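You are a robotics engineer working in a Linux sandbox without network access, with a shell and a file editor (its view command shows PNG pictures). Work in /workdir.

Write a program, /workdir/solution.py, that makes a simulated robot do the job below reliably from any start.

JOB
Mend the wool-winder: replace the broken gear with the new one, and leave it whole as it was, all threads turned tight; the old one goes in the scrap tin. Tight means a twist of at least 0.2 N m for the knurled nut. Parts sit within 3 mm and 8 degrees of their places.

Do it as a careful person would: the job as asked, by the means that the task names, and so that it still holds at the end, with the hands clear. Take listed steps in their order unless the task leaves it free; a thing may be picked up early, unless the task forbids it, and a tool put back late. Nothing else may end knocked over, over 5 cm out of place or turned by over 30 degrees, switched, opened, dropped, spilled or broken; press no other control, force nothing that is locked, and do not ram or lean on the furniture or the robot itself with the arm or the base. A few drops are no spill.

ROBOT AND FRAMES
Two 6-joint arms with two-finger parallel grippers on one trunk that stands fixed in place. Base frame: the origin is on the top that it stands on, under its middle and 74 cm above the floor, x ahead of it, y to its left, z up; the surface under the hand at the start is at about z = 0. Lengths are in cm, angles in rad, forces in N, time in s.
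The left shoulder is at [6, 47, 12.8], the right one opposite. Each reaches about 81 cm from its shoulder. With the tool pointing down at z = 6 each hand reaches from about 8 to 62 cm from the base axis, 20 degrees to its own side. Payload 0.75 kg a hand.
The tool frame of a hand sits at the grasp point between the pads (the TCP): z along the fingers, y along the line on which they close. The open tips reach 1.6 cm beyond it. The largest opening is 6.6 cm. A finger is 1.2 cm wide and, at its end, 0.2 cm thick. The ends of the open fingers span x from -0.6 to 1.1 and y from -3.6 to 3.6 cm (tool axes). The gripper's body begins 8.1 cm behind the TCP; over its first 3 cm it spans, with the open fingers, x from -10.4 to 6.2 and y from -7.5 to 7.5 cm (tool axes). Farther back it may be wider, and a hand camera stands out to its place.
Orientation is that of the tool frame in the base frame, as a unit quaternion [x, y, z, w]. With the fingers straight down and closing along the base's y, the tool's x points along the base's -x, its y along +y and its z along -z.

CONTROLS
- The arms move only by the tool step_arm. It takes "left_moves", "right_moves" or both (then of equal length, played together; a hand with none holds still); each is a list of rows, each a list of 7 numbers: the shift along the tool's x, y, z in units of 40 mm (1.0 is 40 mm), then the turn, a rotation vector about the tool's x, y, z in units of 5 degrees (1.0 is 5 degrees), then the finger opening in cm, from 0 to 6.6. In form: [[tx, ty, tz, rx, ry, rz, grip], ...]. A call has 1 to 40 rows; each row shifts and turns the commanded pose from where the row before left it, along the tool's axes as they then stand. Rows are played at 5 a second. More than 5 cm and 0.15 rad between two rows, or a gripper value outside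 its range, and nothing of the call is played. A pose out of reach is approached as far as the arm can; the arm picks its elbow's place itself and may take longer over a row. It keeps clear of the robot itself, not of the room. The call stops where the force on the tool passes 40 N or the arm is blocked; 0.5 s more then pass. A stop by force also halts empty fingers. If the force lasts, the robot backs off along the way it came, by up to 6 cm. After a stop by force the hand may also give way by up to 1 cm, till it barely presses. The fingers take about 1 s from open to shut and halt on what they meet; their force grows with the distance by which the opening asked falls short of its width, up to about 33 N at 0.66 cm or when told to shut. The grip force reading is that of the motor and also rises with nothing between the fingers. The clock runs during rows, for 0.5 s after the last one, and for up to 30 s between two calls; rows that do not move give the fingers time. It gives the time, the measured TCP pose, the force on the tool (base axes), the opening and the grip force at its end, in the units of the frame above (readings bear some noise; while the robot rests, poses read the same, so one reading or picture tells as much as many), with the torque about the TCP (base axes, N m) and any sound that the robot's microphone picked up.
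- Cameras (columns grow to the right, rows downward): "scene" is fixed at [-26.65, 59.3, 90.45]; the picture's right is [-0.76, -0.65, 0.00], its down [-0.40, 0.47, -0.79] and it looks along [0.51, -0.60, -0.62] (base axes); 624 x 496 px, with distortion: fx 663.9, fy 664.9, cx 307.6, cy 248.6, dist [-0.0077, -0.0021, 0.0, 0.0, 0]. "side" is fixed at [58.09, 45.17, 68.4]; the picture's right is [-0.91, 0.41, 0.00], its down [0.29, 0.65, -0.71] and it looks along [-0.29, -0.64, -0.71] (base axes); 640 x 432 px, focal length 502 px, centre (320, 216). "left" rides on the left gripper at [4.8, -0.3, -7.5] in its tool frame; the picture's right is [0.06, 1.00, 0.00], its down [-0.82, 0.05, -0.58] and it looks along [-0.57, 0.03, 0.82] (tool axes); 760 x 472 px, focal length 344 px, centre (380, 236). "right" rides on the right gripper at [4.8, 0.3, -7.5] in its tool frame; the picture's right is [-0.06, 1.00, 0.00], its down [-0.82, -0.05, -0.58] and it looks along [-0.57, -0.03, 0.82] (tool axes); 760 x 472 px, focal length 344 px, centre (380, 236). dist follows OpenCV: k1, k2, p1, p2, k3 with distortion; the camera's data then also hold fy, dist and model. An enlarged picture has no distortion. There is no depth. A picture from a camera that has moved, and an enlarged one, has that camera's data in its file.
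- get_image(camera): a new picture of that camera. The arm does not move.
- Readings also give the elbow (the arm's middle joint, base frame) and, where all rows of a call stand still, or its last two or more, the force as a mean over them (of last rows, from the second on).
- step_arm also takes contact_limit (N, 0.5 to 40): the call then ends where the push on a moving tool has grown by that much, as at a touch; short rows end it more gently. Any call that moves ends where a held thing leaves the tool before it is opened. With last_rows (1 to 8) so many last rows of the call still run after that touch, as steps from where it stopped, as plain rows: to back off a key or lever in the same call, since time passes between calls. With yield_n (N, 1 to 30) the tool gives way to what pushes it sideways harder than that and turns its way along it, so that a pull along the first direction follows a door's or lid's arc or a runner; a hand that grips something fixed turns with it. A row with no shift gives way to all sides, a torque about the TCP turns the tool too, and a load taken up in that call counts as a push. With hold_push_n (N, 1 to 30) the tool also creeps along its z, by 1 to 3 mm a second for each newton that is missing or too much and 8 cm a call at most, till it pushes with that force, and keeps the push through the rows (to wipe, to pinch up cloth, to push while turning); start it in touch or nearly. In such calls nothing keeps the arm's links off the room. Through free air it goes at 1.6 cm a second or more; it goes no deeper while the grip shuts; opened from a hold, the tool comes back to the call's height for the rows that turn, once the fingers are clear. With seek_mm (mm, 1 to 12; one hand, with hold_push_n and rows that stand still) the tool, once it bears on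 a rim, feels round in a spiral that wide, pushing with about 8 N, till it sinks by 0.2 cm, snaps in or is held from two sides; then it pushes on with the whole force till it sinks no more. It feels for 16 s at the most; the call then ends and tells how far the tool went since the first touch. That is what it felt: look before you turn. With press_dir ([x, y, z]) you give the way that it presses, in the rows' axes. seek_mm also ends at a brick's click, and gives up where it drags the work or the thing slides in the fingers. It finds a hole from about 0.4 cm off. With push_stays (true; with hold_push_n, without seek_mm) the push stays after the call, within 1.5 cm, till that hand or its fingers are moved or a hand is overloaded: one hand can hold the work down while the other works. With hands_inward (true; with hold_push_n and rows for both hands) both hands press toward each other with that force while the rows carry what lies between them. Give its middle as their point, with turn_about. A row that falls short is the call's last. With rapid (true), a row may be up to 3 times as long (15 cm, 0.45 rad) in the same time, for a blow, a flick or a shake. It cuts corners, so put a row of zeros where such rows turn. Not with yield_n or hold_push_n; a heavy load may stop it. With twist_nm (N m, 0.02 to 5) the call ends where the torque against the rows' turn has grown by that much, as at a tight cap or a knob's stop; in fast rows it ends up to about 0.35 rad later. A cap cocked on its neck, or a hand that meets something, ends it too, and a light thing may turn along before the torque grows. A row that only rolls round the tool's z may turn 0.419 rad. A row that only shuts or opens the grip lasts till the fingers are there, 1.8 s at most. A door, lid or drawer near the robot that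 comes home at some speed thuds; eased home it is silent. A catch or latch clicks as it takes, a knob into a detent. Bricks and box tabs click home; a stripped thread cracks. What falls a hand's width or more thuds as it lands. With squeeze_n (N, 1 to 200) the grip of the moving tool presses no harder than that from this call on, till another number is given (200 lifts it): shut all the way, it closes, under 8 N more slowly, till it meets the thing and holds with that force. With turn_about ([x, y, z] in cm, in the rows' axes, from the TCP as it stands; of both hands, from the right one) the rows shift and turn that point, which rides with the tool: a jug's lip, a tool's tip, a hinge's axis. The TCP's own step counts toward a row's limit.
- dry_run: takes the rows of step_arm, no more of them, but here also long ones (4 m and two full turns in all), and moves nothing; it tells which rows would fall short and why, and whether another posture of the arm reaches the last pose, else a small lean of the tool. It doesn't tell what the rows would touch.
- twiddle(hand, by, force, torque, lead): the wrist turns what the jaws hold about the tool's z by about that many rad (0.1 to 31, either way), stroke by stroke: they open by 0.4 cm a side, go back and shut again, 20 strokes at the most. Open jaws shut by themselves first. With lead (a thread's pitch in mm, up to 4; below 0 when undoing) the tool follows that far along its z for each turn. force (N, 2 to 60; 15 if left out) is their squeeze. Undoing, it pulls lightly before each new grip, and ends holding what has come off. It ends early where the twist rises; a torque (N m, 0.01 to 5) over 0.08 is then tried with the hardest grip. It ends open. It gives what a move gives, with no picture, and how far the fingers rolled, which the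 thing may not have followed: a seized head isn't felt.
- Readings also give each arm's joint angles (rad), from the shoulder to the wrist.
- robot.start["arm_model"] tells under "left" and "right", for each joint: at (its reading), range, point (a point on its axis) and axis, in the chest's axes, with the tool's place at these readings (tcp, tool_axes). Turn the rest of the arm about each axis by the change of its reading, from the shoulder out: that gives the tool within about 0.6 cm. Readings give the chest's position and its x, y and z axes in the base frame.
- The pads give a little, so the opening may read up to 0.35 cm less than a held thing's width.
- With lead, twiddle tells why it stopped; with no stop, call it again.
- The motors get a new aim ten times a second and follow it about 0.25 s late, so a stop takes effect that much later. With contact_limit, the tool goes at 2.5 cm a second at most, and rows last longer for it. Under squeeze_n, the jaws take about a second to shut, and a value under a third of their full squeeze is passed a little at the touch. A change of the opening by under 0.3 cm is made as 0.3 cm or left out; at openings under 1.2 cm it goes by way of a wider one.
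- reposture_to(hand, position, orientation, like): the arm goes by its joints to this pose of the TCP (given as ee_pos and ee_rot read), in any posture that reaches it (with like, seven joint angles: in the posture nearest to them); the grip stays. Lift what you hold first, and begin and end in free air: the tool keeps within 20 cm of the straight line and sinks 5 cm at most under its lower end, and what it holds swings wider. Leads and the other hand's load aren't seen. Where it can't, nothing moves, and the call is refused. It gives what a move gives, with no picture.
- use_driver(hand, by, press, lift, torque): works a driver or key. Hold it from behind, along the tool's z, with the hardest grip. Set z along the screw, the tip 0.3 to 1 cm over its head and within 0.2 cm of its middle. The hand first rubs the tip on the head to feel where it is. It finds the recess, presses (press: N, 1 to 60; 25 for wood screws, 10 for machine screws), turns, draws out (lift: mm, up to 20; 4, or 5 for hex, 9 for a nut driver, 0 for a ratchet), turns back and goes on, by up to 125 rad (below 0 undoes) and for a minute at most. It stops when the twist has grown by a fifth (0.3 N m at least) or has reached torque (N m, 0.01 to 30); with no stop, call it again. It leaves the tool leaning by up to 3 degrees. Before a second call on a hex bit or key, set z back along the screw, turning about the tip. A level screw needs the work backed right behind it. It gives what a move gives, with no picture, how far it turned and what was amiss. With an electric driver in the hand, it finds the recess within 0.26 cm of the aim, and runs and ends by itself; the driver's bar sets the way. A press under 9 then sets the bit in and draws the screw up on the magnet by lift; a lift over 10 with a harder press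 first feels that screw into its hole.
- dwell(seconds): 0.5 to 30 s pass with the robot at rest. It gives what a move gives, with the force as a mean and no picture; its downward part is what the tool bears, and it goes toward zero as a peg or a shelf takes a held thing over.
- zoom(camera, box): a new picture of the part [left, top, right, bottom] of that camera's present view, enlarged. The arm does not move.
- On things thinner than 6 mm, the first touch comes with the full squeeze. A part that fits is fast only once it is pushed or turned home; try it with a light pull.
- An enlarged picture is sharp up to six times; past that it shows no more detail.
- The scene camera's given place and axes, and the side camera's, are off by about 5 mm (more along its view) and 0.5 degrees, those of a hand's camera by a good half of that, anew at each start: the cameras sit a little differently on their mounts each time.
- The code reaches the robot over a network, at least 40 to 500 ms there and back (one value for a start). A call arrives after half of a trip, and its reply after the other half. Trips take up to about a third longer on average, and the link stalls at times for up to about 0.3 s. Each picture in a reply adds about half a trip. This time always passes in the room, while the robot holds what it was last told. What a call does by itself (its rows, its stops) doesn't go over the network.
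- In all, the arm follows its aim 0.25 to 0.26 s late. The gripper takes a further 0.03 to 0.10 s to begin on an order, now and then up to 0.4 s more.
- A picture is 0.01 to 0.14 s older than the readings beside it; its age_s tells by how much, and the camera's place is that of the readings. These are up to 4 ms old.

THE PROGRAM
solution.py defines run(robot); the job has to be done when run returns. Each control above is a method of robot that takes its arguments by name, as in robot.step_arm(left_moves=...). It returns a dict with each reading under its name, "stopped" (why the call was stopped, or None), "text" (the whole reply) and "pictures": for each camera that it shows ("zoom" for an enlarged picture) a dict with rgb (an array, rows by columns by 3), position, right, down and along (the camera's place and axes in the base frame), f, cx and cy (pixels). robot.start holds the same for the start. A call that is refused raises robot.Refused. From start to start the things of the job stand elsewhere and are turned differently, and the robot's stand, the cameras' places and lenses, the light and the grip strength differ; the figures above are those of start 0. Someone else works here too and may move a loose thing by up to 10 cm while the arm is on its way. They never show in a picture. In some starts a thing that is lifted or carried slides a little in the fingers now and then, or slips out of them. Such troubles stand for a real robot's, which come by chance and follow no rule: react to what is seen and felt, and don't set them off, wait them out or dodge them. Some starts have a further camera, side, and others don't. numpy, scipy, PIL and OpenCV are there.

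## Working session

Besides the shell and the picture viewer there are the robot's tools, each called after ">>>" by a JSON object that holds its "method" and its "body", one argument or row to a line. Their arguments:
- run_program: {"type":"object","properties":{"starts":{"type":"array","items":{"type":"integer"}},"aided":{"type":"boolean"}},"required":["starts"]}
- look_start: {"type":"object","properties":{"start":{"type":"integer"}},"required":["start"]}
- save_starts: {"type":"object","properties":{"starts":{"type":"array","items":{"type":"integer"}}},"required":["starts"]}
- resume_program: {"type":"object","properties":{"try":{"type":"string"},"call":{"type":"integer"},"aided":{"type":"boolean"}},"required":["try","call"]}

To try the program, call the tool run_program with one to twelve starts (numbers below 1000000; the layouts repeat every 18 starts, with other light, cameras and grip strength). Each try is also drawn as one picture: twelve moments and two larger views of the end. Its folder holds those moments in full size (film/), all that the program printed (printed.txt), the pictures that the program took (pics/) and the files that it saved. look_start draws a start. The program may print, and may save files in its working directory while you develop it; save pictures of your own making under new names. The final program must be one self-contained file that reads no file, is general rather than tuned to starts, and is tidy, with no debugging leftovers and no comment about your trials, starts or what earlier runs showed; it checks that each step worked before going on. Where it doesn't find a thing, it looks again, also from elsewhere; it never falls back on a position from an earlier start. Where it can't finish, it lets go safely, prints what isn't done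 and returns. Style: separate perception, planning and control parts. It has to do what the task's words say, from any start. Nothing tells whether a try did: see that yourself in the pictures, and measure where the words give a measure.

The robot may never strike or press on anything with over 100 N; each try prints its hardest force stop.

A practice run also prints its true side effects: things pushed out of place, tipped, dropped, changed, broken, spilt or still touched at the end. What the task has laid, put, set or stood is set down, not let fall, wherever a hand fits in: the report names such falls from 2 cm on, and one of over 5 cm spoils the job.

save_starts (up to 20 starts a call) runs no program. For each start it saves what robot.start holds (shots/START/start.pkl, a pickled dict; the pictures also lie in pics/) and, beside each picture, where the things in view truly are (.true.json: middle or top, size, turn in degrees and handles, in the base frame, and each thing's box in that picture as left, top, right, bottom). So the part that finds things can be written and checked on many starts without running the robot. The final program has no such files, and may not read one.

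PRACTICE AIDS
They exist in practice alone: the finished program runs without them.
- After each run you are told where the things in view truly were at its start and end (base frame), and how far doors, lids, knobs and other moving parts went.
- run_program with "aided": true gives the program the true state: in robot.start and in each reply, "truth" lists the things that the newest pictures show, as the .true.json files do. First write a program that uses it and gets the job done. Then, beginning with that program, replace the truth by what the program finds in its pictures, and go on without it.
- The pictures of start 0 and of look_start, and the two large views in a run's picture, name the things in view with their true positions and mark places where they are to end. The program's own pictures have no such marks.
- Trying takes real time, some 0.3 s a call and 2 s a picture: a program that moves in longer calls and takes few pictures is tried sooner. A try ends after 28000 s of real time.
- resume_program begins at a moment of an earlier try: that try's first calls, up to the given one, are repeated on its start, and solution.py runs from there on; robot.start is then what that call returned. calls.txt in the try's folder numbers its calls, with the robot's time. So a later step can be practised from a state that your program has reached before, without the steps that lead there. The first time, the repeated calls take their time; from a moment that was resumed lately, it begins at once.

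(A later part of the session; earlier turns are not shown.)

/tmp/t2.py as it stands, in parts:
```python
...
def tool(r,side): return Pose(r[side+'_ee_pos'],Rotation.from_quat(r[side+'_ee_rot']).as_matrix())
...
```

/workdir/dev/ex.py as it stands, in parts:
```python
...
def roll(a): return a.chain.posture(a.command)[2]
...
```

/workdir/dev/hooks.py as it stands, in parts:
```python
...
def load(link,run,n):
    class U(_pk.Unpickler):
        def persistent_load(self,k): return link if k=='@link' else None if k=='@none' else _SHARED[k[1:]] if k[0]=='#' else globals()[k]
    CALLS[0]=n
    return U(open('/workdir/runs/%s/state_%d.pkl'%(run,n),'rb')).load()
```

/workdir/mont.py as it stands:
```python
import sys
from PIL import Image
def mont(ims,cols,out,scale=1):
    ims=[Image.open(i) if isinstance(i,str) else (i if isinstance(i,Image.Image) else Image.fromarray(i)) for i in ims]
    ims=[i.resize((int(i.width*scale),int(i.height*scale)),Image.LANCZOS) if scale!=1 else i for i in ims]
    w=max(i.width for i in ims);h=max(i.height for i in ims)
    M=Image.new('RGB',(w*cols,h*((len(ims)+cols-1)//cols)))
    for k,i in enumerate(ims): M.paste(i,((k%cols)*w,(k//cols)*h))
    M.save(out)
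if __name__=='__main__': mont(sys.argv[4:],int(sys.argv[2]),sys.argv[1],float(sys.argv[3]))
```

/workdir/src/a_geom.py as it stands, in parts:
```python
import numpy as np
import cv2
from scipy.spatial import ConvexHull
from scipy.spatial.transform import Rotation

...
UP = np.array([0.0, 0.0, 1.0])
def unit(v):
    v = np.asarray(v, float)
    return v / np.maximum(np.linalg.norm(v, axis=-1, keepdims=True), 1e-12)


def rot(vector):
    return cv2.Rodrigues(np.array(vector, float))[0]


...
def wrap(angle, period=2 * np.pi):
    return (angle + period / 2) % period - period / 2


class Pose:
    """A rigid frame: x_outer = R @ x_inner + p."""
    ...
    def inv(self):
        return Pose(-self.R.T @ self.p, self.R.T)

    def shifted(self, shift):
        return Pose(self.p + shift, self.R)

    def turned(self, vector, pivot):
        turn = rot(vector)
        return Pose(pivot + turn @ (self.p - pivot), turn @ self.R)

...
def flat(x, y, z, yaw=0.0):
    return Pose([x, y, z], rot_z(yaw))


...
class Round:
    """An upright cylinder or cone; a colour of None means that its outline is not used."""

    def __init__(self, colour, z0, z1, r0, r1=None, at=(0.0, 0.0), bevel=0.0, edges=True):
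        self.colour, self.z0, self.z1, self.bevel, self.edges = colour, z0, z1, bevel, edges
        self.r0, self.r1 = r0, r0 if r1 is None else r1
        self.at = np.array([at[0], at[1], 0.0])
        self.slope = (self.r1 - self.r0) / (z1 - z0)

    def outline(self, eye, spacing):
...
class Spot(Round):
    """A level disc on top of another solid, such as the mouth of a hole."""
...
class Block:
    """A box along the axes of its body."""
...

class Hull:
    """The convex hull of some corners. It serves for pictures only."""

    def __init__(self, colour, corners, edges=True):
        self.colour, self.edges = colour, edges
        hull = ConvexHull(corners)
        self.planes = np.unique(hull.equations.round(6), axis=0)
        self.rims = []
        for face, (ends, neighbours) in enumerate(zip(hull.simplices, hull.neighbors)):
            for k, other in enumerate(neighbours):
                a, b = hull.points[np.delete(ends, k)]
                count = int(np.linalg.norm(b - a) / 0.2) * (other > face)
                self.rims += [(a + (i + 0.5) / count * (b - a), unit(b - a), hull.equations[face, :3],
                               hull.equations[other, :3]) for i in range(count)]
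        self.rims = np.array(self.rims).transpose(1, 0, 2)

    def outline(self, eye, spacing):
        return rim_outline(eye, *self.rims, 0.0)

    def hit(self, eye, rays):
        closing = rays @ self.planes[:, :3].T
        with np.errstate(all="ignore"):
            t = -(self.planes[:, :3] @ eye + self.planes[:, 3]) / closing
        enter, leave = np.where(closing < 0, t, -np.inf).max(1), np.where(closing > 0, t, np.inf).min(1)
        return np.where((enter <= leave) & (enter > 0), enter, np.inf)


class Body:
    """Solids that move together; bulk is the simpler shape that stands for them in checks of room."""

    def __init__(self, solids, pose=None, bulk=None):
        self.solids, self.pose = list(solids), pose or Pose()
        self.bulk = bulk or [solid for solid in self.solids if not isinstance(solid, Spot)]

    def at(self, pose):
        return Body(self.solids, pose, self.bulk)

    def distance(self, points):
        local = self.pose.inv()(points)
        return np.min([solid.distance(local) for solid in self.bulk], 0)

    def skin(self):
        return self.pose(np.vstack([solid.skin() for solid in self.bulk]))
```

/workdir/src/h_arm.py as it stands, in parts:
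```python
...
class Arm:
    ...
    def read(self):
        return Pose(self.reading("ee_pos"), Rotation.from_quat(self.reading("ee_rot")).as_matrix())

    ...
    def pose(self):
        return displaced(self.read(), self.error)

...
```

View /workdir/v/a.png

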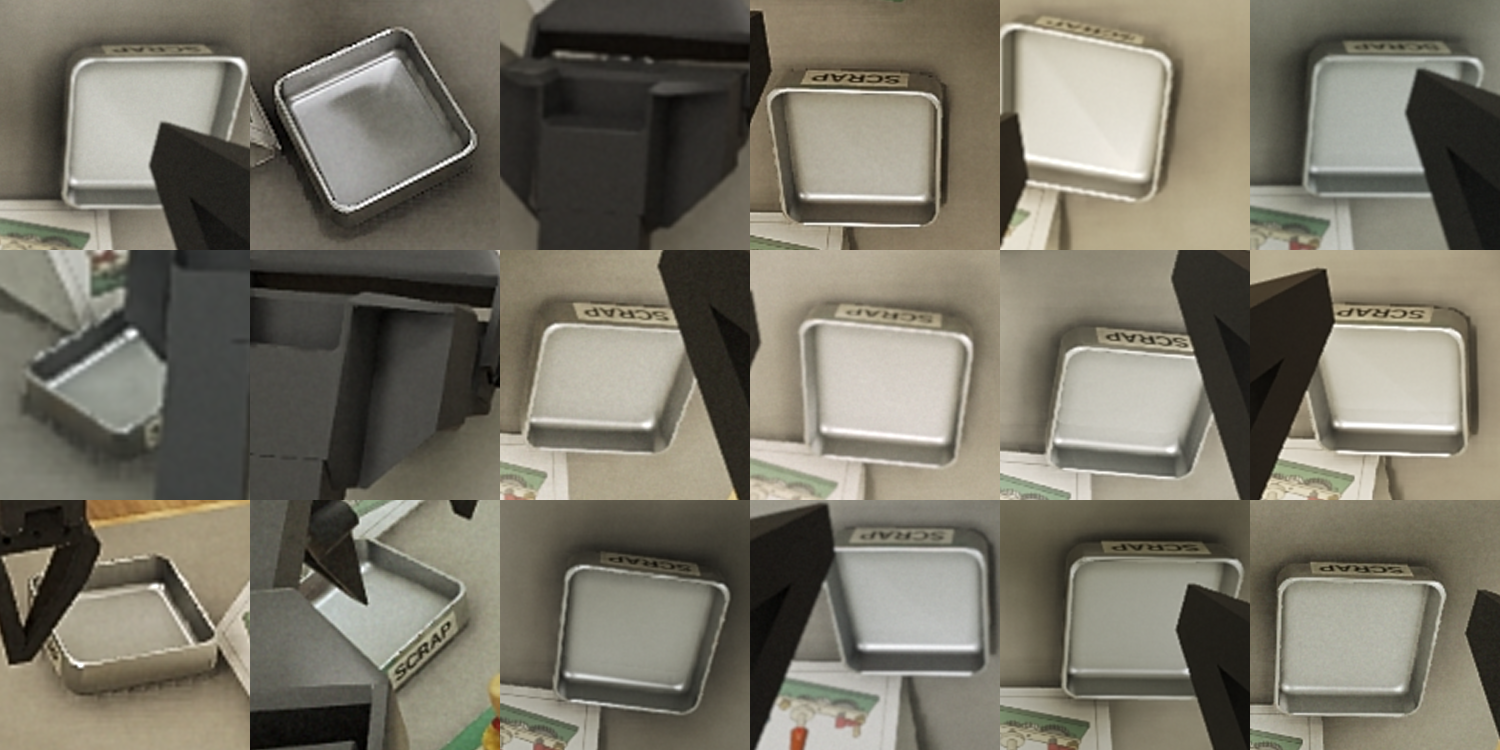

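```bash
cd /workdir && mkdir -p old && cp -r src old/src_v0 && cp dbg.py cal.py old/ && cp -r dev old/dev_v0 && python3 - <<'E'
s=open('src/a_geom.py').read()
a=s.index('class Hull:')
s=s[:a]+'''class Body:
    """Solids that move together."""

    def __init__(self, solids, pose=None):
        self.solids, self.pose = list(solids), pose or Pose()
        self.bulk = [solid for solid in self.solids if not isinstance(solid, Spot)]
        self.points = np.vstack([solid.skin() for solid in self.bulk])
        self.middle = (self.points.min(0) + self.points.max(0)) / 2
        self.radius = np.linalg.norm(self.points - self.middle, axis=1).max()

    def at(self, pose):
        twin = copy.copy(self)
        twin.pose = pose
        return twin

    def skin(self):
        return self.pose(self.points)

    def distance(self, points):
        local = self.pose.inv()(points)
        return np.min([solid.distance(local) for solid in self.bulk], 0)

    def nearest(self, points, limit):
        """The least distance of any of the points, or limit if that is less."""
        points = points[np.linalg.norm(points - self.pose(self.middle), axis=1) < self.radius + limit]
        return min(limit, self.distance(points).min()) if len(points) else limit


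'''
s=s.replace('import numpy as np\nimport cv2\nfrom scipy.spatial import ConvexHull\n','import copy\n\nimport cv2\nimport numpy as np\n')
s=s.replace('''    """An upright cylinder or cone; a colour of None means that its outline is not used."""''','''    """An upright cylinder or cone. Solids without colour or edges hide things, but their outline is not used."""''')
open('src/a_geom.py','w').write(s)
E
cat > src/b_model.py <<'E'
# ======================================================================================
# The things on the bench. The winder's frame has x along its base towards the yarn
# guide and z up from the table; each part's frame is at the foot of its own axis.
# ======================================================================================

BOARD_Z, BASE_TOP, GEAR_Z, GEAR_TOP, BRIDGE_TOP, HUB_TOP = 0.9, 2.5, 2.7, 3.9, 5.0, 6.7
NUT_X, LARGE_X, IDLER_X, SMALL_X, GUIDE_X, BRIDGE_X = (-12.0, 8.11), -7.11, -1.06, 3.19, 12.31, 0.1
NUT_FREE = 0.57          # how far above its seat a nut rests when it is off the thread
BOARD_HALF = (36.0, 26.0)
TIN_AT, TIN_FLOOR, HOLDER_AT = (-22.5, 0.5), 0.4, (19.5, 1.0)


class Teeth:
    """The ring of teeth round a gear's top face."""

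    def __init__(self, count, x, z):
        self.count, self.centre = count, np.array([x, 0.0, z])
        self.root, self.tip = 0.15 * count - 0.39, 0.15 * count + 0.25
        self.pitch = 2 * np.pi / count

    def solids(self, colour):
        x, _, z = self.centre
        return [Round("any", z - 1.2, z - 0.01, self.tip, at=(x, 0), edges=False), Spot(colour, z, self.root, (x, 0))]


IDLER_TEETH, LARGE_TEETH, SMALL_TEETH = Teeth(16, 0, 1.2), Teeth(24, LARGE_X, GEAR_TOP), Teeth(12, SMALL_X, GEAR_TOP)


def base_solids():
    solids = [Block("green", (-14.5, -5.2, 1.5), (14.5, 5.2, BASE_TOP), bevel=0.45),
              Round("post", BASE_TOP, 4.2, 0.89, at=(GUIDE_X, 0)), Spot("hole", 4.2, 0.43, (GUIDE_X, 0)),
              Round("any", BASE_TOP, 4.9, 0.38, at=(IDLER_X, 0), edges=False)]
    for x in NUT_X:
        solids += [Round("post", BASE_TOP, 4.2, 0.79, at=(x, 0)), Round("steel", 4.2, 6.06, 0.3, at=(x, 0), bevel=0.1)]
    for teeth in (LARGE_TEETH, SMALL_TEETH):
        at = teeth.centre[:2]
        solids += teeth.solids("slate") + [Round("slate", GEAR_TOP, 6.6, 0.89, at=at, bevel=0.2),
                                           Round("steel", 6.6, 7.85, 0.5, at=at, bevel=0.4)]
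    return solids


def board_solids():
    x, y = BOARD_HALF
    rails = [Block("wood", (at - 0.5, -3.4, BOARD_Z), (at + 0.5, 2.6, BOARD_Z + 1)) for at in (-5, 7)]
    return [Block("board", (0.8 - x, 0.8 - y, BOARD_Z - 0.01), (x - 0.8, y - 0.8, BOARD_Z)),
            Block("wood", (-x, -y, 0), (x, y, BOARD_Z - 0.01), edges=False)] + rails


def tin_solids():
    solids = [Block("any", (-5, -5, 0), (5, 5, TIN_FLOOR), edges=False)]
    for way in (-1, 1):
        for order in (1, -1):
            for colour, half, z0, z1 in (("any", 5.0, 0.0, 2.7), ("steel", 3.6, 2.7, 2.8)):
                corners = np.sort([(way * 4.7, -half)[::order], (way * 5.0, half)[::order]], 0)
                solids.append(Block(colour, (*corners[0], z0), (*corners[1], z1), edges=colour == "steel"))
    return solids


LEAFLET = [Block("white", (-21.0, 0.0, -0.2), (21.0, 32.4, 0.0))]
LEAFLET_AT = Pose([0.0, 6.3, BOARD_Z], rot([0.96, 0.0, 0.0]))
HOLDER = [Round("wood", 0.0, 2.4, 1.3), Spot("hole", 2.4, 0.43)]
HOLDER_SEAT = 0.4


class Part(Body):
    """A part of the winder, with the measures for taking it and for putting it on its seat."""

    def __init__(self, name, solids, seat, entry, width, tips, top, clear=None, sides=24, pad=0.3, squeeze=200,
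                 fit="loose", teeth=None):
        super().__init__(solids)
        self.name, self.fit, self.teeth = name, fit, teeth
        self.seat = Pose([seat[0], 0.0, seat[1]])
        self.entry = entry                # height above the seat at which it meets what it slides onto
        self.clear = clear or entry       # height above the seat at which it may move sideways
        self.width, self.squeeze = width, squeeze
        self.tips, self.top = tips, top   # heights of the finger tips in the grip, and of what they pass on the way
        self.pad = pad                    # where its axis lies along the tool's x
        self.sides = sides                # the number of equal turns about its axis that leave it the same
        self.place = "seat"               # or "board", "hand", "holder", "tin", or None while it is lost


def make_parts():
    def gear(name, colour):
        return Part(name, IDLER_TEETH.solids(colour) + [Spot("hole", 1.205, 0.43)], (IDLER_X, GEAR_Z), entry=2.2,
                    clear=5.2, width=5.25, tips=0.2, top=1.2, sides=16, squeeze=20, teeth=IDLER_TEETH)

    def nut(name, x):
        return Part(name, [Round("brass", 0, 1.29, 1.3), Spot("hole", 1.29, 0.32)], (x, BRIDGE_TOP), entry=1.06,
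                    width=2.5, tips=0.25, top=1.3, pad=0.0, fit="thread")

    holes = [(IDLER_X, 0.47), (GUIDE_X, 0.45), (LARGE_X, 0.97), (SMALL_X, 0.97)] + [(x, 0.38) for x in NUT_X]
    bridge = [Block("cream", (-13.6, -1.6, 0), (13.6, 1.6, 0.8))]
    bridge += [Spot("hole", 0.8, r, (x - BRIDGE_X, 0)) for x, r in holes]
    guide = [Round("any", 0, 2.0, 0.39, edges=False), Round("steel", 2.0, 2.32, 0.78), Round("steel", 2.32, 5.97, 0.39),
             Round("blue", 5.97, 6.3, 0.87), Round("blue", 6.3, 7.0, 0.6, edges=False),
             Round("blue", 7.0, 8.6, 0.86, bevel=0.2)]
    crank = [Round("red", 0, 2.0, 1.3, bevel=0.2), Block("red", (-5.17, -0.74, 0), (0, 0.74, 0.8), bevel=0.12),
             Round("wood", 0.8, 2.6, 0.6, 0.91, at=(-4.4, 0)), Round("wood", 2.2, 3.6, 0.91, at=(-4.4, 0), bevel=0.43)]
    parts = [
        Part("cone", [Round("orange", 0, 6.97, 2.105, 1.56), Spot("hole", 6.97, 1.16)], (SMALL_X, 7.7), entry=3.0,
             width=3.55, tips=3.7, top=7.0, squeeze=15),
        Part("guide", guide, (GUIDE_X, 3.0), entry=2.0, width=1.65, tips=7.1, top=8.6),
        Part("turntable", [Round("cream", 0, 1.0, 2.9), Round("cream", 1.0, 4.0, 1.05, bevel=0.3)], (SMALL_X, HUB_TOP),
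             entry=1.15, width=2.05, tips=1.6, top=4.0, fit="push"),
        Part("crank", crank, (LARGE_X, HUB_TOP), entry=1.15, width=2.5, tips=0.25, top=2.0, sides=1, fit="push"),
        nut("crank's nut", NUT_X[0]), nut("guide's nut", NUT_X[1]),
        Part("bridge", bridge, (BRIDGE_X, 4.2), entry=2.5, clear=3.7, width=3.15, tips=0.1, top=0.8, sides=1),
        gear("broken gear", "yellow"), gear("new gear", "white")]
    return {part.name: part for part in parts}


E
cat > src/c_view.py <<'E'
# ======================================================================================
# Perception: pictures, and fitting solids to their outlines
# ======================================================================================

# Colours as (log brightness, log red/green, log blue/green) against the grey board,
# each with its spread.
COLOURS = {
    "board": ((0.0, 0.0, 0.0), (0.5, 0.10, 0.12)),
    "green": ((-0.25, -0.40, -0.17), (0.55, 0.16, 0.14)),
    "post": ((-0.55, -0.50, -0.20), (0.60, 0.25, 0.18)),
    "cream": ((0.40, 0.0, -0.03), (0.35, 0.08, 0.13)),
    "white": ((0.55, -0.02, 0.08), (0.32, 0.08, 0.10)),
    "orange": ((-0.15, 0.62, -0.80), (0.50, 0.20, 0.35)),
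    "red": ((-0.25, 1.15, 0.10), (0.50, 0.35, 0.25)),
    "blue": ((0.0, -0.52, 0.33), (0.50, 0.22, 0.16)),
    "brass": ((-0.10, 0.20, -0.85), (0.55, 0.14, 0.32)),
    "yellow": ((0.05, 0.12, -1.00), (0.45, 0.13, 0.35)),
    "wood": ((0.25, 0.16, -0.28), (0.45, 0.10, 0.20)),
    "steel": ((0.35, 0.0, 0.03), (0.45, 0.13, 0.18)),
    "slate": ((-0.35, -0.03, 0.12), (0.55, 0.10, 0.14)),
    "hole": ((-0.9, 0.0, 0.0), (0.70, 0.50, 0.60)),
    "black": ((-1.3, 0.0, 0.03), (0.60, 0.20, 0.20)),
    "any": ((0.0, 0.0, 0.0), (0.90, 3.00, 3.00)),
}
COLOUR_INDEX = {name: i for i, name in enumerate(COLOURS)}
COLOUR_MEAN = np.array([c[0] for c in COLOURS.values()])
COLOUR_SPREAD = np.array([c[1] for c in COLOURS.values()])
BRIGHT_GREYS = [COLOUR_INDEX[name] for name in ("cream", "white", "steel")]
UNKNOWN = -1
NARROW, WIDE = (10, 6, 3.5, 2.2), (22, 14, 8, 5, 3, 2.2)


def tone(rgb):
    rgb = rgb + 4.0
    return np.log(np.stack([rgb.mean(-1), rgb[..., 0] / rgb[..., 1], rgb[..., 2] / rgb[..., 1]], -1))


def board_tone(rgb):
    """The tone of the commonest dull grey in a picture."""
    tones = tone(cv2.resize(rgb, None, fx=0.2, fy=0.2, interpolation=cv2.INTER_AREA)).reshape(-1, 3)
    tones = tones[(tones[:, 0] > 4.1) & (np.abs(tones[:, 1] - 0.04) < 0.14) & (np.abs(tones[:, 2] + 0.13) < 0.2)]
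    if len(tones) < 50:
        return np.array([4.8, 0.04, -0.13])
    centre = np.array([np.percentile(tones[:, 0], 35), *np.median(tones[:, 1:], 0)])
    for _ in range(4):
        weight = np.exp(-0.5 * np.sum(((tones - centre) / (0.15, 0.04, 0.05)) ** 2, 1)) + 1e-9
        centre = weight @ tones / weight.sum()
    return centre


class View:
    """One picture with its pinhole camera. The camera's axes are right, down and along."""

    def __init__(self, picture):
        self.rgb = np.asarray(picture["rgb"], np.float32)
        self.height, self.width = self.rgb.shape[:2]
        self.f = np.array([picture["f"], picture.get("fy", picture["f"])])
        self.centre = np.array([picture["cx"], picture["cy"]]) - 0.5
        u, _, vt = np.linalg.svd(np.c_[picture["right"], picture["down"], picture["along"]])
        self.camera = Pose(picture["position"], u @ vt)
        self.grey = board_tone(self.rgb)
        self.hidden = np.zeros((self.height, self.width), bool)

    def local(self, points):
        return (points - self.camera.p) @ self.camera.R

    def pixels(self, points):
        seen = self.local(points)
        return seen[..., :2] / np.maximum(seen[..., 2:], 1e-3) * self.f + self.centre

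    def rays(self, pixels):
        return unit(np.c_[(pixels - self.centre) / self.f, np.ones(len(pixels))]) @ self.camera.R.T

    def sample(self, pixels):
        pixels = np.asarray(pixels, np.float32)
        return cv2.remap(self.rgb, pixels[..., 0], pixels[..., 1], cv2.INTER_LINEAR, borderMode=cv2.BORDER_REPLICATE)

    def cells(self, pixels):
        """The rows and columns of pixels, held within the picture."""
        return (np.clip(pixels[..., 1] + 0.5, 0, self.height - 1).astype(int),
                np.clip(pixels[..., 0] + 0.5, 0, self.width - 1).astype(int))

    def sees(self, pixels, margin=3):
        inside = np.all((pixels >= margin) & (pixels < (self.width - margin, self.height - margin)), -1)
        return inside & ~self.hidden[self.cells(pixels)]

    def misfit(self, rgb, colour):
        """Squared distance, in spreads, between pixel values and colours of the table above."""
        return np.sum(((tone(rgb) - self.grey - COLOUR_MEAN[colour]) / COLOUR_SPREAD[colour]) ** 2, -1)

    def likeness(self, colour):
        """For each pixel, how much it looks like a colour, from 0 to 1."""
        if colour not in BRIGHT_GREYS:
            return np.exp(-self.misfit(self.rgb, colour) / 6)
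        tones = tone(self.rgb) - self.grey
        hue = np.sum(((tones - COLOUR_MEAN[colour]) / COLOUR_SPREAD[colour])[..., 1:] ** 2, -1)
        return np.clip(0.3 + 1.4 * tones[..., 0], 0, 1) * np.exp(-hue / 8)


def cast(bodies, eye, rays, skip=None):
    """Distance and colour of the first solid along each ray."""
    depth, colour = np.full(len(rays), np.inf), np.full(len(rays), COLOUR_INDEX["board"])
    for body in bodies:
        near = np.flatnonzero(np.linalg.norm(np.cross(rays, body.pose(body.middle) - eye), axis=1) < body.radius + 0.3)
        origin, local = body.pose.inv()(eye), rays[near] @ body.pose.R
        for solid in body.solids if len(near) else ():
            t = solid.hit(origin, local)
            if skip is not None:
                t[skip[near] == id(solid)] = np.inf
            first = t < depth[near]
            depth[near[first]], colour[near[first]] = t[first], COLOUR_INDEX.get(solid.colour, UNKNOWN)
    return depth, colour


def outline(eye, bodies, others, spacing):
    """Points of the bodies' outlines that can be seen from eye, the way out there, and the colours on both sides."""
    found = []
    for body in bodies:
        for solid in body.solids:
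            if solid.edges and solid.colour:
                points, out = solid.outline(body.pose.inv()(eye), spacing)
                found.append((body.pose(points), out @ body.pose.R.T, np.full(len(out), id(solid)),
                              np.full(len(out), COLOUR_INDEX[solid.colour])))
    points, out, owner, inner = (np.concatenate(column) for column in zip(*found))
    reach = np.linalg.norm(points - eye, axis=1)
    aside = out * reach[:, None]
    rays = unit(np.vstack([points - 0.002 * aside, points + 0.005 * aside]) - eye)
    depth, colour = (a.reshape(2, -1) for a in cast(bodies + others, eye, rays, np.tile(owner, 2)))
    keep = (depth[0] > reach - 0.15) & (depth[1] > reach - 0.4) & (colour[1] != inner) & (colour[1] != UNKNOWN)
    return points[keep], out[keep], inner[keep], colour[1][keep]


def find_edges(view, pixels, normal, inner, outer, reach):
    """For each outline point, the offset along its normal of the likeliest edge, and a weight."""
    step = 0.5 if reach <= 8 else 1.0
    side, span = int(2.5 / step), int(1 / step)
    offsets = np.arange(-int(reach / step) - side - 1, int(reach / step) + side + 2) * step
    line = pixels[:, None] + offsets[None, :, None] * normal[:, None]
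    across = normal[:, None, ::-1] * (1, -1)
    profile = sum(view.sample(line + k * across) for k in (-1.2, 0, 1.2)) / 3
    index = np.arange(side, len(offsets) - side)
    change = (profile[:, index + span] - profile[:, index - span]) / np.exp(view.grey[0])
    shade = change.mean(-1, keepdims=True)
    strength = np.sqrt(shade[..., 0] ** 2 + 3 * np.sum((change - shade) ** 2, -1))
    misfit = view.misfit(profile[:, index - side], inner[:, None])
    misfit = misfit + 0.5 * np.minimum(view.misfit(profile[:, index + side], outer[:, None]), 9)
    score = strength / (strength + 0.25) * np.exp(-misfit / 6 - 0.5 * (offsets[index] / reach) ** 2)
    score = (score * view.sees(line[:, index], 2))[:, 1:-1]
    middle = strength[:, 1:-1]
    score *= (middle >= strength[:, :-2]) & (middle > strength[:, 2:]) & (middle > 0.06)
    best, rows = score.argmax(1), np.arange(len(pixels))
    a, b, c = (strength[rows, best + k] for k in range(3))
    offset = offsets[index[best + 1]] + step * np.clip(0.5 * (a - c) / np.minimum(a - 2 * b + c, -1e-9), -1, 1)
    return offset, np.clip(score[rows, best] / 0.3, 0, 1) * (score[rows, best] > 0.05)


class Fit:
    """A motion of some bodies, with the share and the number of their outline points that then lie on edges."""

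    def __init__(self, motion=None, share=0.0, count=0):
        self.motion, self.share, self.count = motion or Pose(), share, count

    @property
    def quality(self):
        return self.share * self.count / (self.count + 8)


def moved(bodies, motion):
    return [body.at(motion @ body.pose) for body in bodies]


def fit_outline(view, bodies, others, slack, pivot, reaches=NARROW, spacing=0.2, behind=None):
    """Move bodies from their expected poses until their outlines lie on the picture's edges.

    slack gives how far they are likely to be shifted along x, y, z and turned about these axes through pivot.
    """
    state, prior = np.zeros(6), np.diag(1 / np.square(slack))
    motion, result = Pose(), Fit()
    for reach in reaches:
        points, out, inner, outer = outline(view.camera.p, moved(bodies, motion), others, spacing)
        keep = view.sees(view.pixels(points))
        if keep.sum() < 8:
            return Fit()
        points, out, inner = points[keep], out[keep], inner[keep]
        outer = np.full(len(inner), COLOUR_INDEX[behind]) if behind else outer[keep]
        sight, pixels = points - view.camera.p, view.pixels(points)
        normal = unit((np.cross(np.cross(sight, out), sight) @ view.camera.R)[:, :2] / view.f)
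        offset, weight = find_edges(view, pixels, normal, inner, outer, reach)
        target, points = np.sum(pixels * normal, 1) + offset, motion.inv()(points)
        for scale in (reach, reach / 2, reach / 3, max(reach / 5, 0.7)):
            seen = view.local(motion(points))
            error = target - np.sum(view.pixels(motion(points)) * normal, 1)
            pull = normal * view.f / seen[:, 2:]
            pull = np.c_[pull, -np.sum(pull * seen[:, :2], 1) / seen[:, 2]] @ view.camera.R.T
            jacobian = np.c_[pull, np.cross((points - pivot) @ motion.R.T, pull)]
            w = 0.25 * weight / (1 + (error / scale) ** 2) ** 2 / max(scale, 1.0) ** 2
            state += np.linalg.solve(jacobian.T @ (jacobian * w[:, None]) + prior,
                                     jacobian.T @ (w * error) - prior @ state)
            motion = Pose().turned(state[3:], pivot).shifted(state[:3])
        agree = (weight > 0) & (np.abs(error) < 1.5)
        result = Fit(motion, agree.mean(), int(agree.sum()))
    return result


def sweep(view, bodies, others, radius, turns, step):
    """Level motions within radius that lay the bodies on patches of their own colours, the best first."""
    centre, eye = bodies[0].pose.p, view.camera.p
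    line = np.arange(-int(radius / step), int(radius / step) + 1) * step
    shifts = np.stack(np.meshgrid(line, line, [0.0]), -1).reshape(-1, 3)
    shifts = shifts[np.linalg.norm(shifts, axis=1) <= radius]
    coarse = np.stack(np.meshgrid(np.arange(2, view.width, 4), np.arange(2, view.height, 4)), -1)
    covered = np.isfinite(cast(others, eye, view.rays(coarse.reshape(-1, 2)))[0]).reshape(coarse.shape[:2])
    free = ~view.hidden & (cv2.resize(covered.astype(np.float32), (view.width, view.height)) == 0)
    free[[0, -1]] = free[:, [0, -1]] = False
    blur, maps, found = 0.4 * step * view.f[0] / np.linalg.norm(centre - eye), {}, []
    for turn in turns:
        spin = Pose().turned(turn * UP, centre)
        points, out, inner, _ = outline(eye, moved(bodies, spin), [], 0.25)
        score, chosen = np.zeros(len(shifts)), np.linspace(0, len(points) - 1, min(len(points), 100)).astype(int)
        for colour in set(inner[chosen]):
            if colour not in maps:
                maps[colour] = cv2.GaussianBlur(view.likeness(colour), (0, 0), blur)
            k = chosen[inner[chosen] == colour]
            inside, outside = (view.cells(view.pixels((points[k] + way * step * out[k])[:, None] + shifts))
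                               for way in (-0.45, 1.0))
            score += np.sum((maps[colour][inside] - maps[colour][outside]) * (free[inside] & free[outside]), 0)
        for _ in range(4):
            best = score.argmax()
            found.append((score[best] / len(chosen), shifts[best], turn, spin.shifted(shifts[best])))
            score[np.linalg.norm(shifts - shifts[best], axis=1) < 3 * step] = -1
    return [(score, motion) for score, _, _, motion in sorted(found, key=lambda f: -f[0])]


def tooth_phase(view, pose, teeth, others):
    """How far a gear's teeth are turned from the x axis of pose, and how clearly their bright ridges stand out."""
    steps = 16
    angle, radius = np.meshgrid(np.arange(teeth.count * steps) * teeth.pitch / steps,
                                teeth.root + np.array([0.12, 0.22, 0.32]))
    points = pose(teeth.centre + np.stack([radius * np.cos(angle), radius * np.sin(angle), 0 * angle], -1))
    pixels, sight = view.pixels(points), points[1] - view.camera.p
    seen = view.sees(pixels).all(0) & (cast(others, view.camera.p, unit(sight))[0] > np.linalg.norm(sight, axis=1) - 0.3)
    whole = seen.reshape(teeth.count, steps).all(1)
    if whole.sum() < 4:
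        return 0.0, 0.0
    red = np.log(view.sample(pixels)[..., 0] + 20).mean(0).reshape(teeth.count, steps)[whole]
    comb = sum(np.roll(red.mean(0), k) for k in (-1, 0, 0, 1)) / 4
    peak = comb.argmax()
    a, b, c = comb[np.arange(peak - 1, peak + 2) % steps]
    phase = (peak + 0.5 * (a - c) / min(a - 2 * b + c, -1e-9)) * teeth.pitch / steps
    return wrap(phase, teeth.pitch), b - comb.mean()


E
cat > src/d_fingers.py <<'E'
class Finger:
    """The outline of one finger in the tool's frame; way is the side of the tool's y that it is on."""

    colour, edges = "black", True

    def __init__(self, gap, way):
        def point(x, y, z):
            return np.array([x, way * (gap / 2 + y), z])

        self.way = way
        self.ridge = point(0.874, 0.242, 1.6), point(1.804, 2.216, -3.0)
        self.end = point(0.874, 0.0, 1.6), point(-0.094, 0.0, 1.6)
        self.heel = point(-0.094, 0.0, 1.6), point(-2.136, 0.567, -4.0)
        self.rest = [point(-3.2, 0.86, -7.0), point(0.0, 9.0, -7.0), point(3.07, 9.0, -5.0), point(3.07, 1.6, -5.0),
                     point(1.804, 2.216, -3.0)]

    def skin(self):
        """The corners of the patch that the finger hides from the hand's camera."""
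        return np.array([self.ridge[0], self.end[0], self.heel[0], *self.rest])

    def outline(self, eye, spacing):
        points, out = [], []
        for (a, b), first, last, count, way in ((self.ridge, 0.05, 0.6, 30, (1, self.way, 0)),
                                                (self.end, 0.2, 0.85, 10, (0, -self.way, 0)),
                                                (self.heel, 0.04, 0.85, 36, (0, -self.way, 0))):
            line = a + np.outer(np.linspace(first, last, count), b - a)
            normal = unit(np.cross(b - a, line - eye))
            points.append(line)
            out.append(normal * np.sign(normal @ way)[:, None])
        return np.vstack(points), np.vstack(out)

    def hit(self, eye, rays):
        return np.full(len(rays), np.inf)


def find_mount(view, nominal, gap):
    """Where the camera truly sits in the tool's frame, from the outline of the open fingers."""
    view.camera = nominal
    fingers, slack = [Body([Finger(gap, -1), Finger(gap, 1)])], (0.3, 0.2, 0.45, 0.004, 0.004, 0.004)
    fits = [fit_outline(view, fingers, [], slack, nominal.p, (reach, 16, 10, 6, 3, 2), behind="any")
            for reach in (30, 18, 45)]
    best = max(fits, key=lambda fit: fit.share)
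    return best.motion.inv() @ nominal, best.share


def hide_fingers(view, tool, gap):
    mask = np.zeros(view.hidden.shape, np.uint8)
    for way in (-1, 1):
        cv2.fillPoly(mask, [np.round(view.pixels(tool(Finger(gap, way).skin()))).astype(np.int32)], 1)
    view.hidden = cv2.dilate(mask, np.ones((9, 9), np.uint8)) > 0


E
cat > dbg.py <<'E'
import glob,pickle,sys,json,time
import numpy as np, cv2
for _f in sorted(glob.glob('/workdir/src/[a-y]_*.py')): exec(compile(open(_f).read(),_f,'exec'))
from mont import mont
np.set_printoptions(precision=2,suppress=True,linewidth=160)
def overlay(view,bodies,scale=2,box=None,spacing=0.15,gamma=1.0,at=None,half=120):
    im=(255*(view.rgb/255)**gamma).astype('uint8')
    im=cv2.resize(im,None,fx=scale,fy=scale,interpolation=cv2.INTER_CUBIC)
    for k,b in enumerate(bodies):
        if not any(s.edges and s.colour for s in b.solids): continue
        P=outline(view.camera.p,[b],[x for x in bodies if x is not b],spacing)[0]; px=view.pixels(P); px=px[view.sees(px)]
        for u in (px+.5)*scale-.5:
            cv2.circle(im,(int(round(u[0])),int(round(u[1]))),1 if scale>1.4 else 0,[(255,0,255),(0,255,255),(0,0,255),(255,0,0)][k%4],-1)
    if at is not None:
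        c=np.clip(view.pixels(np.array(at,float)),half,(view.width-half,view.height-half)); box=[c[0]-half,c[1]-half,c[0]+half,c[1]+half]
    if box: im=im[int(box[1]*scale):int(box[3]*scale),int(box[0]*scale):int(box[2]*scale)]
    return im
def truth_pose(T):
    T={t['name']:t for t in T if 'centre' in t}
    a,b=np.array(T['large gear']['centre']),np.array(T['yarn guide']['centre'])
    c=T['winder base']['centre']
    return flat(c[0],c[1],0,np.arctan2(*(b-a)[1::-1]))
def old_views(run):
    D=pickle.load(open(glob.glob(f'/workdir/runs/{run}*/log.pkl')[0],'rb')); out=[]
    for d in D['views']:
        v=View(d['pic']); v.n=d['n']; v.side=d['side']; v.gap=d['gap']; v.mount=Pose(*d['mount']); v.camera=Pose(*d['camera']); v.read=Pose(*d['read']); v.note=d.get('note')
        hide_fingers(v,v.camera@v.mount.inv(),v.gap); out.append(v)
    return out
def shot(s): return pickle.load(open(f'/workdir/shots/{s}/start.pkl','rb'))
def shot_truth(s):
    T=[]
    for c in ('scene','side','left','right'):
        try: T+=json.load(open(f'/workdir/shots/{s}/pics/000_{c}.true.json'))['things']
        except FileNotFoundError: pass
    return T
def shot_layout(s):
    T=shot_truth(s); D={t['name']:t for t in T if 'centre' in t}
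    tin=[t for t in T if t['name']=='scrap tin'][0]; tin=flat(*tin.get('centre',tin.get('top'))[:2],0,np.radians(tin['yaw']))
    b=D.get('winder board'); B=flat(*b['centre'][:2],0,np.radians(b['yaw'])) if b else tin@flat(22.5,-.5,0)
    return truth_pose(T),B,tin,D
E
cat > t1.py <<'E'
exec(open('dbg.py').read())
P=make_parts(); ims=[]
for s in range(18):
    W,B,tin,D=shot_layout(s); v=View(shot(s)['pictures']['scene']); t0=time.time()
    c=flat(35,0,0); wb=[Body(base_solids(),c)]+[p.at(c@p.seat) for n,p in P.items() if n!='new gear']
    S=sweep(v,wb,[],35,np.radians(np.arange(0,360,10)),1.0); t1=time.time()
    fits=[(fit_outline(v,moved(wb,m),[],(1,1,.01,.002,.002,.1),m(c.p),(6,4,3,2),.3),m,sc) for sc,m in S[:4]]
    f,m,sc=max(fits,key=lambda x:x[0].quality); E=f.motion@m@c
    wb=moved(wb,f.motion@m)
    c=flat(45,0,0); bb=[Body(board_solids(),c),Body(LEAFLET,c@LEAFLET_AT),Body(HOLDER,c@flat(*HOLDER_AT,.9))]
    S2=sweep(v,bb,wb,30,np.radians(np.arange(0,360,4)),1.5); t2=time.time()
    fits=[(fit_outline(v,moved(bb,m),wb,(1.5,1.5,.01,.002,.002,.05),m(c.p),(12,8,5,3,2),.5),m,sc) for sc,m in S2[:4]]
    f2,m,sc2=max(fits,key=lambda x:x[0].quality); E2=f2.motion@m@c; bb=moved(bb,f2.motion@m)
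    print(s,'W %.2f %.2f %d'%(sc,f.share,f.count),(E.p-W.p)[:2],'%.1f'%np.degrees(wrap(E.yaw-W.yaw)),'| B %.2f %.2f %d'%(sc2,f2.share,f2.count),(E2.p-B.p)[:2],'%.1f'%np.degrees(wrap(E2.yaw-B.yaw)),'t %.1f %.1f'%(t1-t0,t2-t1),flush=True)
    if s in(1,13): ims.append(overlay(v,bb+wb+[Body(tin_solids(),E2@flat(*TIN_AT,.9))],1.5,spacing=.4))
mont(ims,2,'v/a.png')
E
mv src/g_chain.py src/g_chain.py.keep; mv src/h_arm.py src/h_arm.py.keep; python3 t1.py; mv src/g_chain.py.keep src/g_chain.py; mv src/h_arm.py.keep src/h_arm.py
```

```text
0 W 0.24 0.73 524 [-0.22  0.78] 0.8 | B 0.29 0.52 239 [-0.09  0.56] 0.3 t 2.4 2.4
1 W 0.23 0.71 495 [-0.58  1.11] 0.5 | B 0.25 0.45 140 [ 8.68 11.56] 89.9 t 2.4 2.4
2 W 0.22 0.78 563 [-0.3  -0.24] 0.4 | B 0.14 0.22 75 [ 9.92 10.27] 90.8 t 2.4 2.4
3 W 0.24 0.82 657 [-0.04  0.39] -0.0 | B 0.23 0.41 207 [ 0.04 -0.04] -0.6 t 2.4 2.5
4 W 0.25 0.82 591 [-0.65  0.32] 0.0 | B 0.21 0.44 184 [-0.63 -0.25] -0.1 t 2.4 2.4
5 W 0.19 0.87 597 [ 2.2  -0.05] 0.0 | B 0.26 0.53 260 [2.09 0.05] -0.2 t 2.2 2.4
6 W 0.18 0.80 594 [-0.83  1.12] 0.1 | B 0.22 0.33 134 [-0.66  0.65] -0.3 t 2.3 2.4
7 W 0.18 0.77 562 [ 0.81 -0.85] 0.0 | B 0.25 0.48 231 [ 0.75 -1.16] 0.3 t 2.3 2.5
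8 W 0.33 0.82 631 [0.89 0.05] -0.0 | B 0.21 0.60 252 [ 0.84 -0.01] 0.2 t 2.5 2.5
9 W 0.24 0.83 557 [ 0.52 -0.42] 0.3 | B 0.21 0.54 220 [ 0.42 -0.41] 0.9 t 2.4 2.4
10 W 0.19 0.72 509 [0.61 0.87] 0.3 | B 0.26 0.56 294 [0.69 0.69] 0.1 t 2.3 2.4
11 W 0.25 0.90 677 [-1.11  0.49] 0.5 | B 0.23 0.52 275 [-0.94 -0.02] 0.4 t 2.2 2.3
12 W 0.22 0.67 470 [-0.29  0.92] 0.8 | B 0.18 0.34 104 [9.75 1.97] 89.8 t 2.3 2.4
13 W 0.30 0.90 675 [-0.04  0.48] -0.1 | B 0.30 0.60 398 [-0.05  0.46] -0.5 t 2.3 2.4
14 W 0.16 0.79 565 [ 0.7  -0.87] -0.0 | B 0.22 0.31 99 [10.55  8.99] -89.7 t 2.3 2.3
15 W 0.37 0.77 548 [-0.11 -0.04] -0.2 | B 0.14 0.33 128 [9.96 7.49] 89.9 t 2.3 2.4
16 W 0.26 0.86 685 [-0.99  0.22] 0.3 | B 0.25 0.54 281 [-0.73 -0.53] -0.4 t 2.7 2.5
17 W 0.25 0.87 646 [ 1.69 -2.09] -0.3 | B 0.27 0.54 288 [ 1.46 -1.8 ] 0.8 t 2.4 2.4
```

View /workdir/v/a.png

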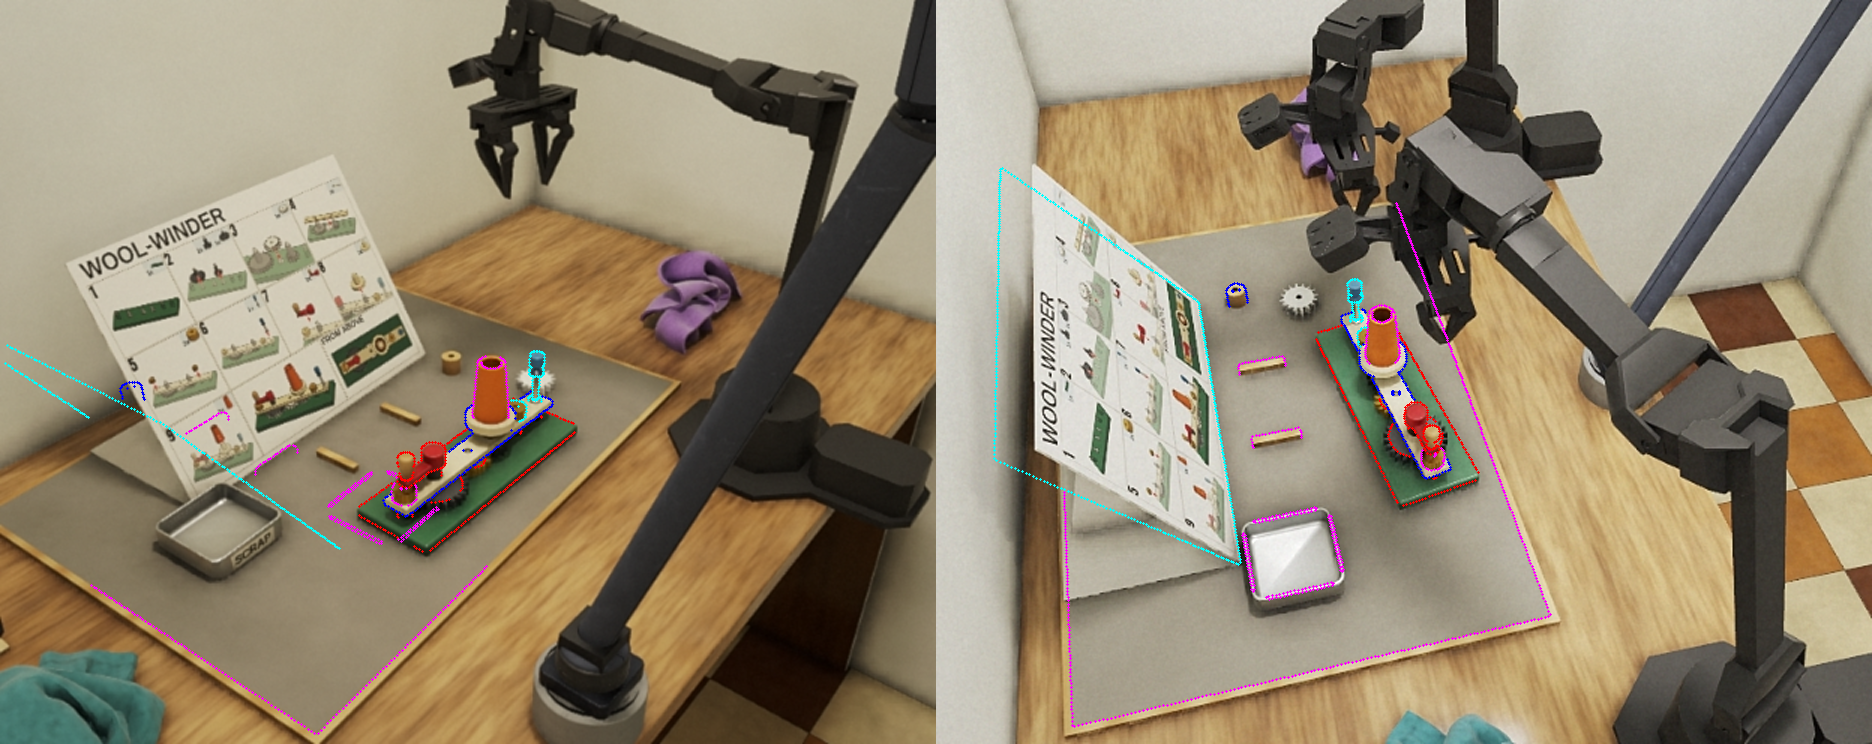

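```bash
cd /workdir && python3 - <<'E'
s=open('src/b_model.py').read()
s=s.replace('(21.0, 32.4, 0.0)','(21.0, 30.0, 0.0)').replace('rot([0.96, 0.0, 0.0])','rot([1.08, 0.0, 0.0])')
open('src/b_model.py','w').write(s)
s=open('src/c_view.py').read()
s=s.replace('aside = out * reach[:, None]','aside = out * np.minimum(reach, 40)[:, None]')
open('src/c_view.py','w').write(s)
s=open('t1.py').read()
s=s.replace("np.arange(0,360,4)","np.arange(-135,-44,3)").replace("S2[:4]","S2[:6]")
open('t1.py','w').write(s)
E
mv src/g_chain.py src/g_chain.py.keep; mv src/h_arm.py src/h_arm.py.keep; python3 t1.py | cut -d'|' -f2
```

```text
 B 0.34 0.79 601 [-0.09  0.64] 0.3 t 2.4 1.2
 B 0.32 0.88 688 [-0.55  0.95] -0.0 t 2.4 1.2
 B 0.14 0.62 491 [-0.24 -0.12] 0.2 t 2.3 1.1
 B 0.22 0.57 445 [0.   0.79] -0.6 t 2.5 1.2
 B 0.23 0.75 528 [-0.56  0.37] -0.0 t 2.4 1.2
 B 0.16 0.61 481 [2.11 0.07] -0.2 t 2.3 1.1
 B 0.15 0.72 573 [-0.76  1.38] -0.5 t 2.3 1.2
 B 0.21 0.62 487 [ 0.76 -1.13] 0.3 t 2.4 1.2
 B 0.16 0.60 421 [ 0.85 -0.01] 0.2 t 2.6 1.2
 B 0.27 0.78 622 [ 0.52 -0.32] 0.5 t 2.2 1.2
 B 0.15 0.81 647 [0.75 0.82] 0.2 t 2.3 1.2
 B 0.26 0.69 547 [-0.95  0.01] 0.4 t 2.4 1.2
 B 0.17 0.61 373 [-0.28  1.66] -0.0 t 2.3 1.2
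 B 0.33 0.74 587 [-0.04  0.46] -0.5 t 2.3 1.2
 B 0.15 0.70 552 [ 0.71 -0.93] 0.4 t 2.4 1.2
 B 0.14 0.56 368 [-0.07 -0.01] 0.1 t 2.4 1.2
 B 0.17 0.48 321 [-0.87  0.13] -1.7 t 2.5 1.2
 B 0.27 0.45 357 [ 1.46 -1.53] 0.7 t 2.3 1.2
```

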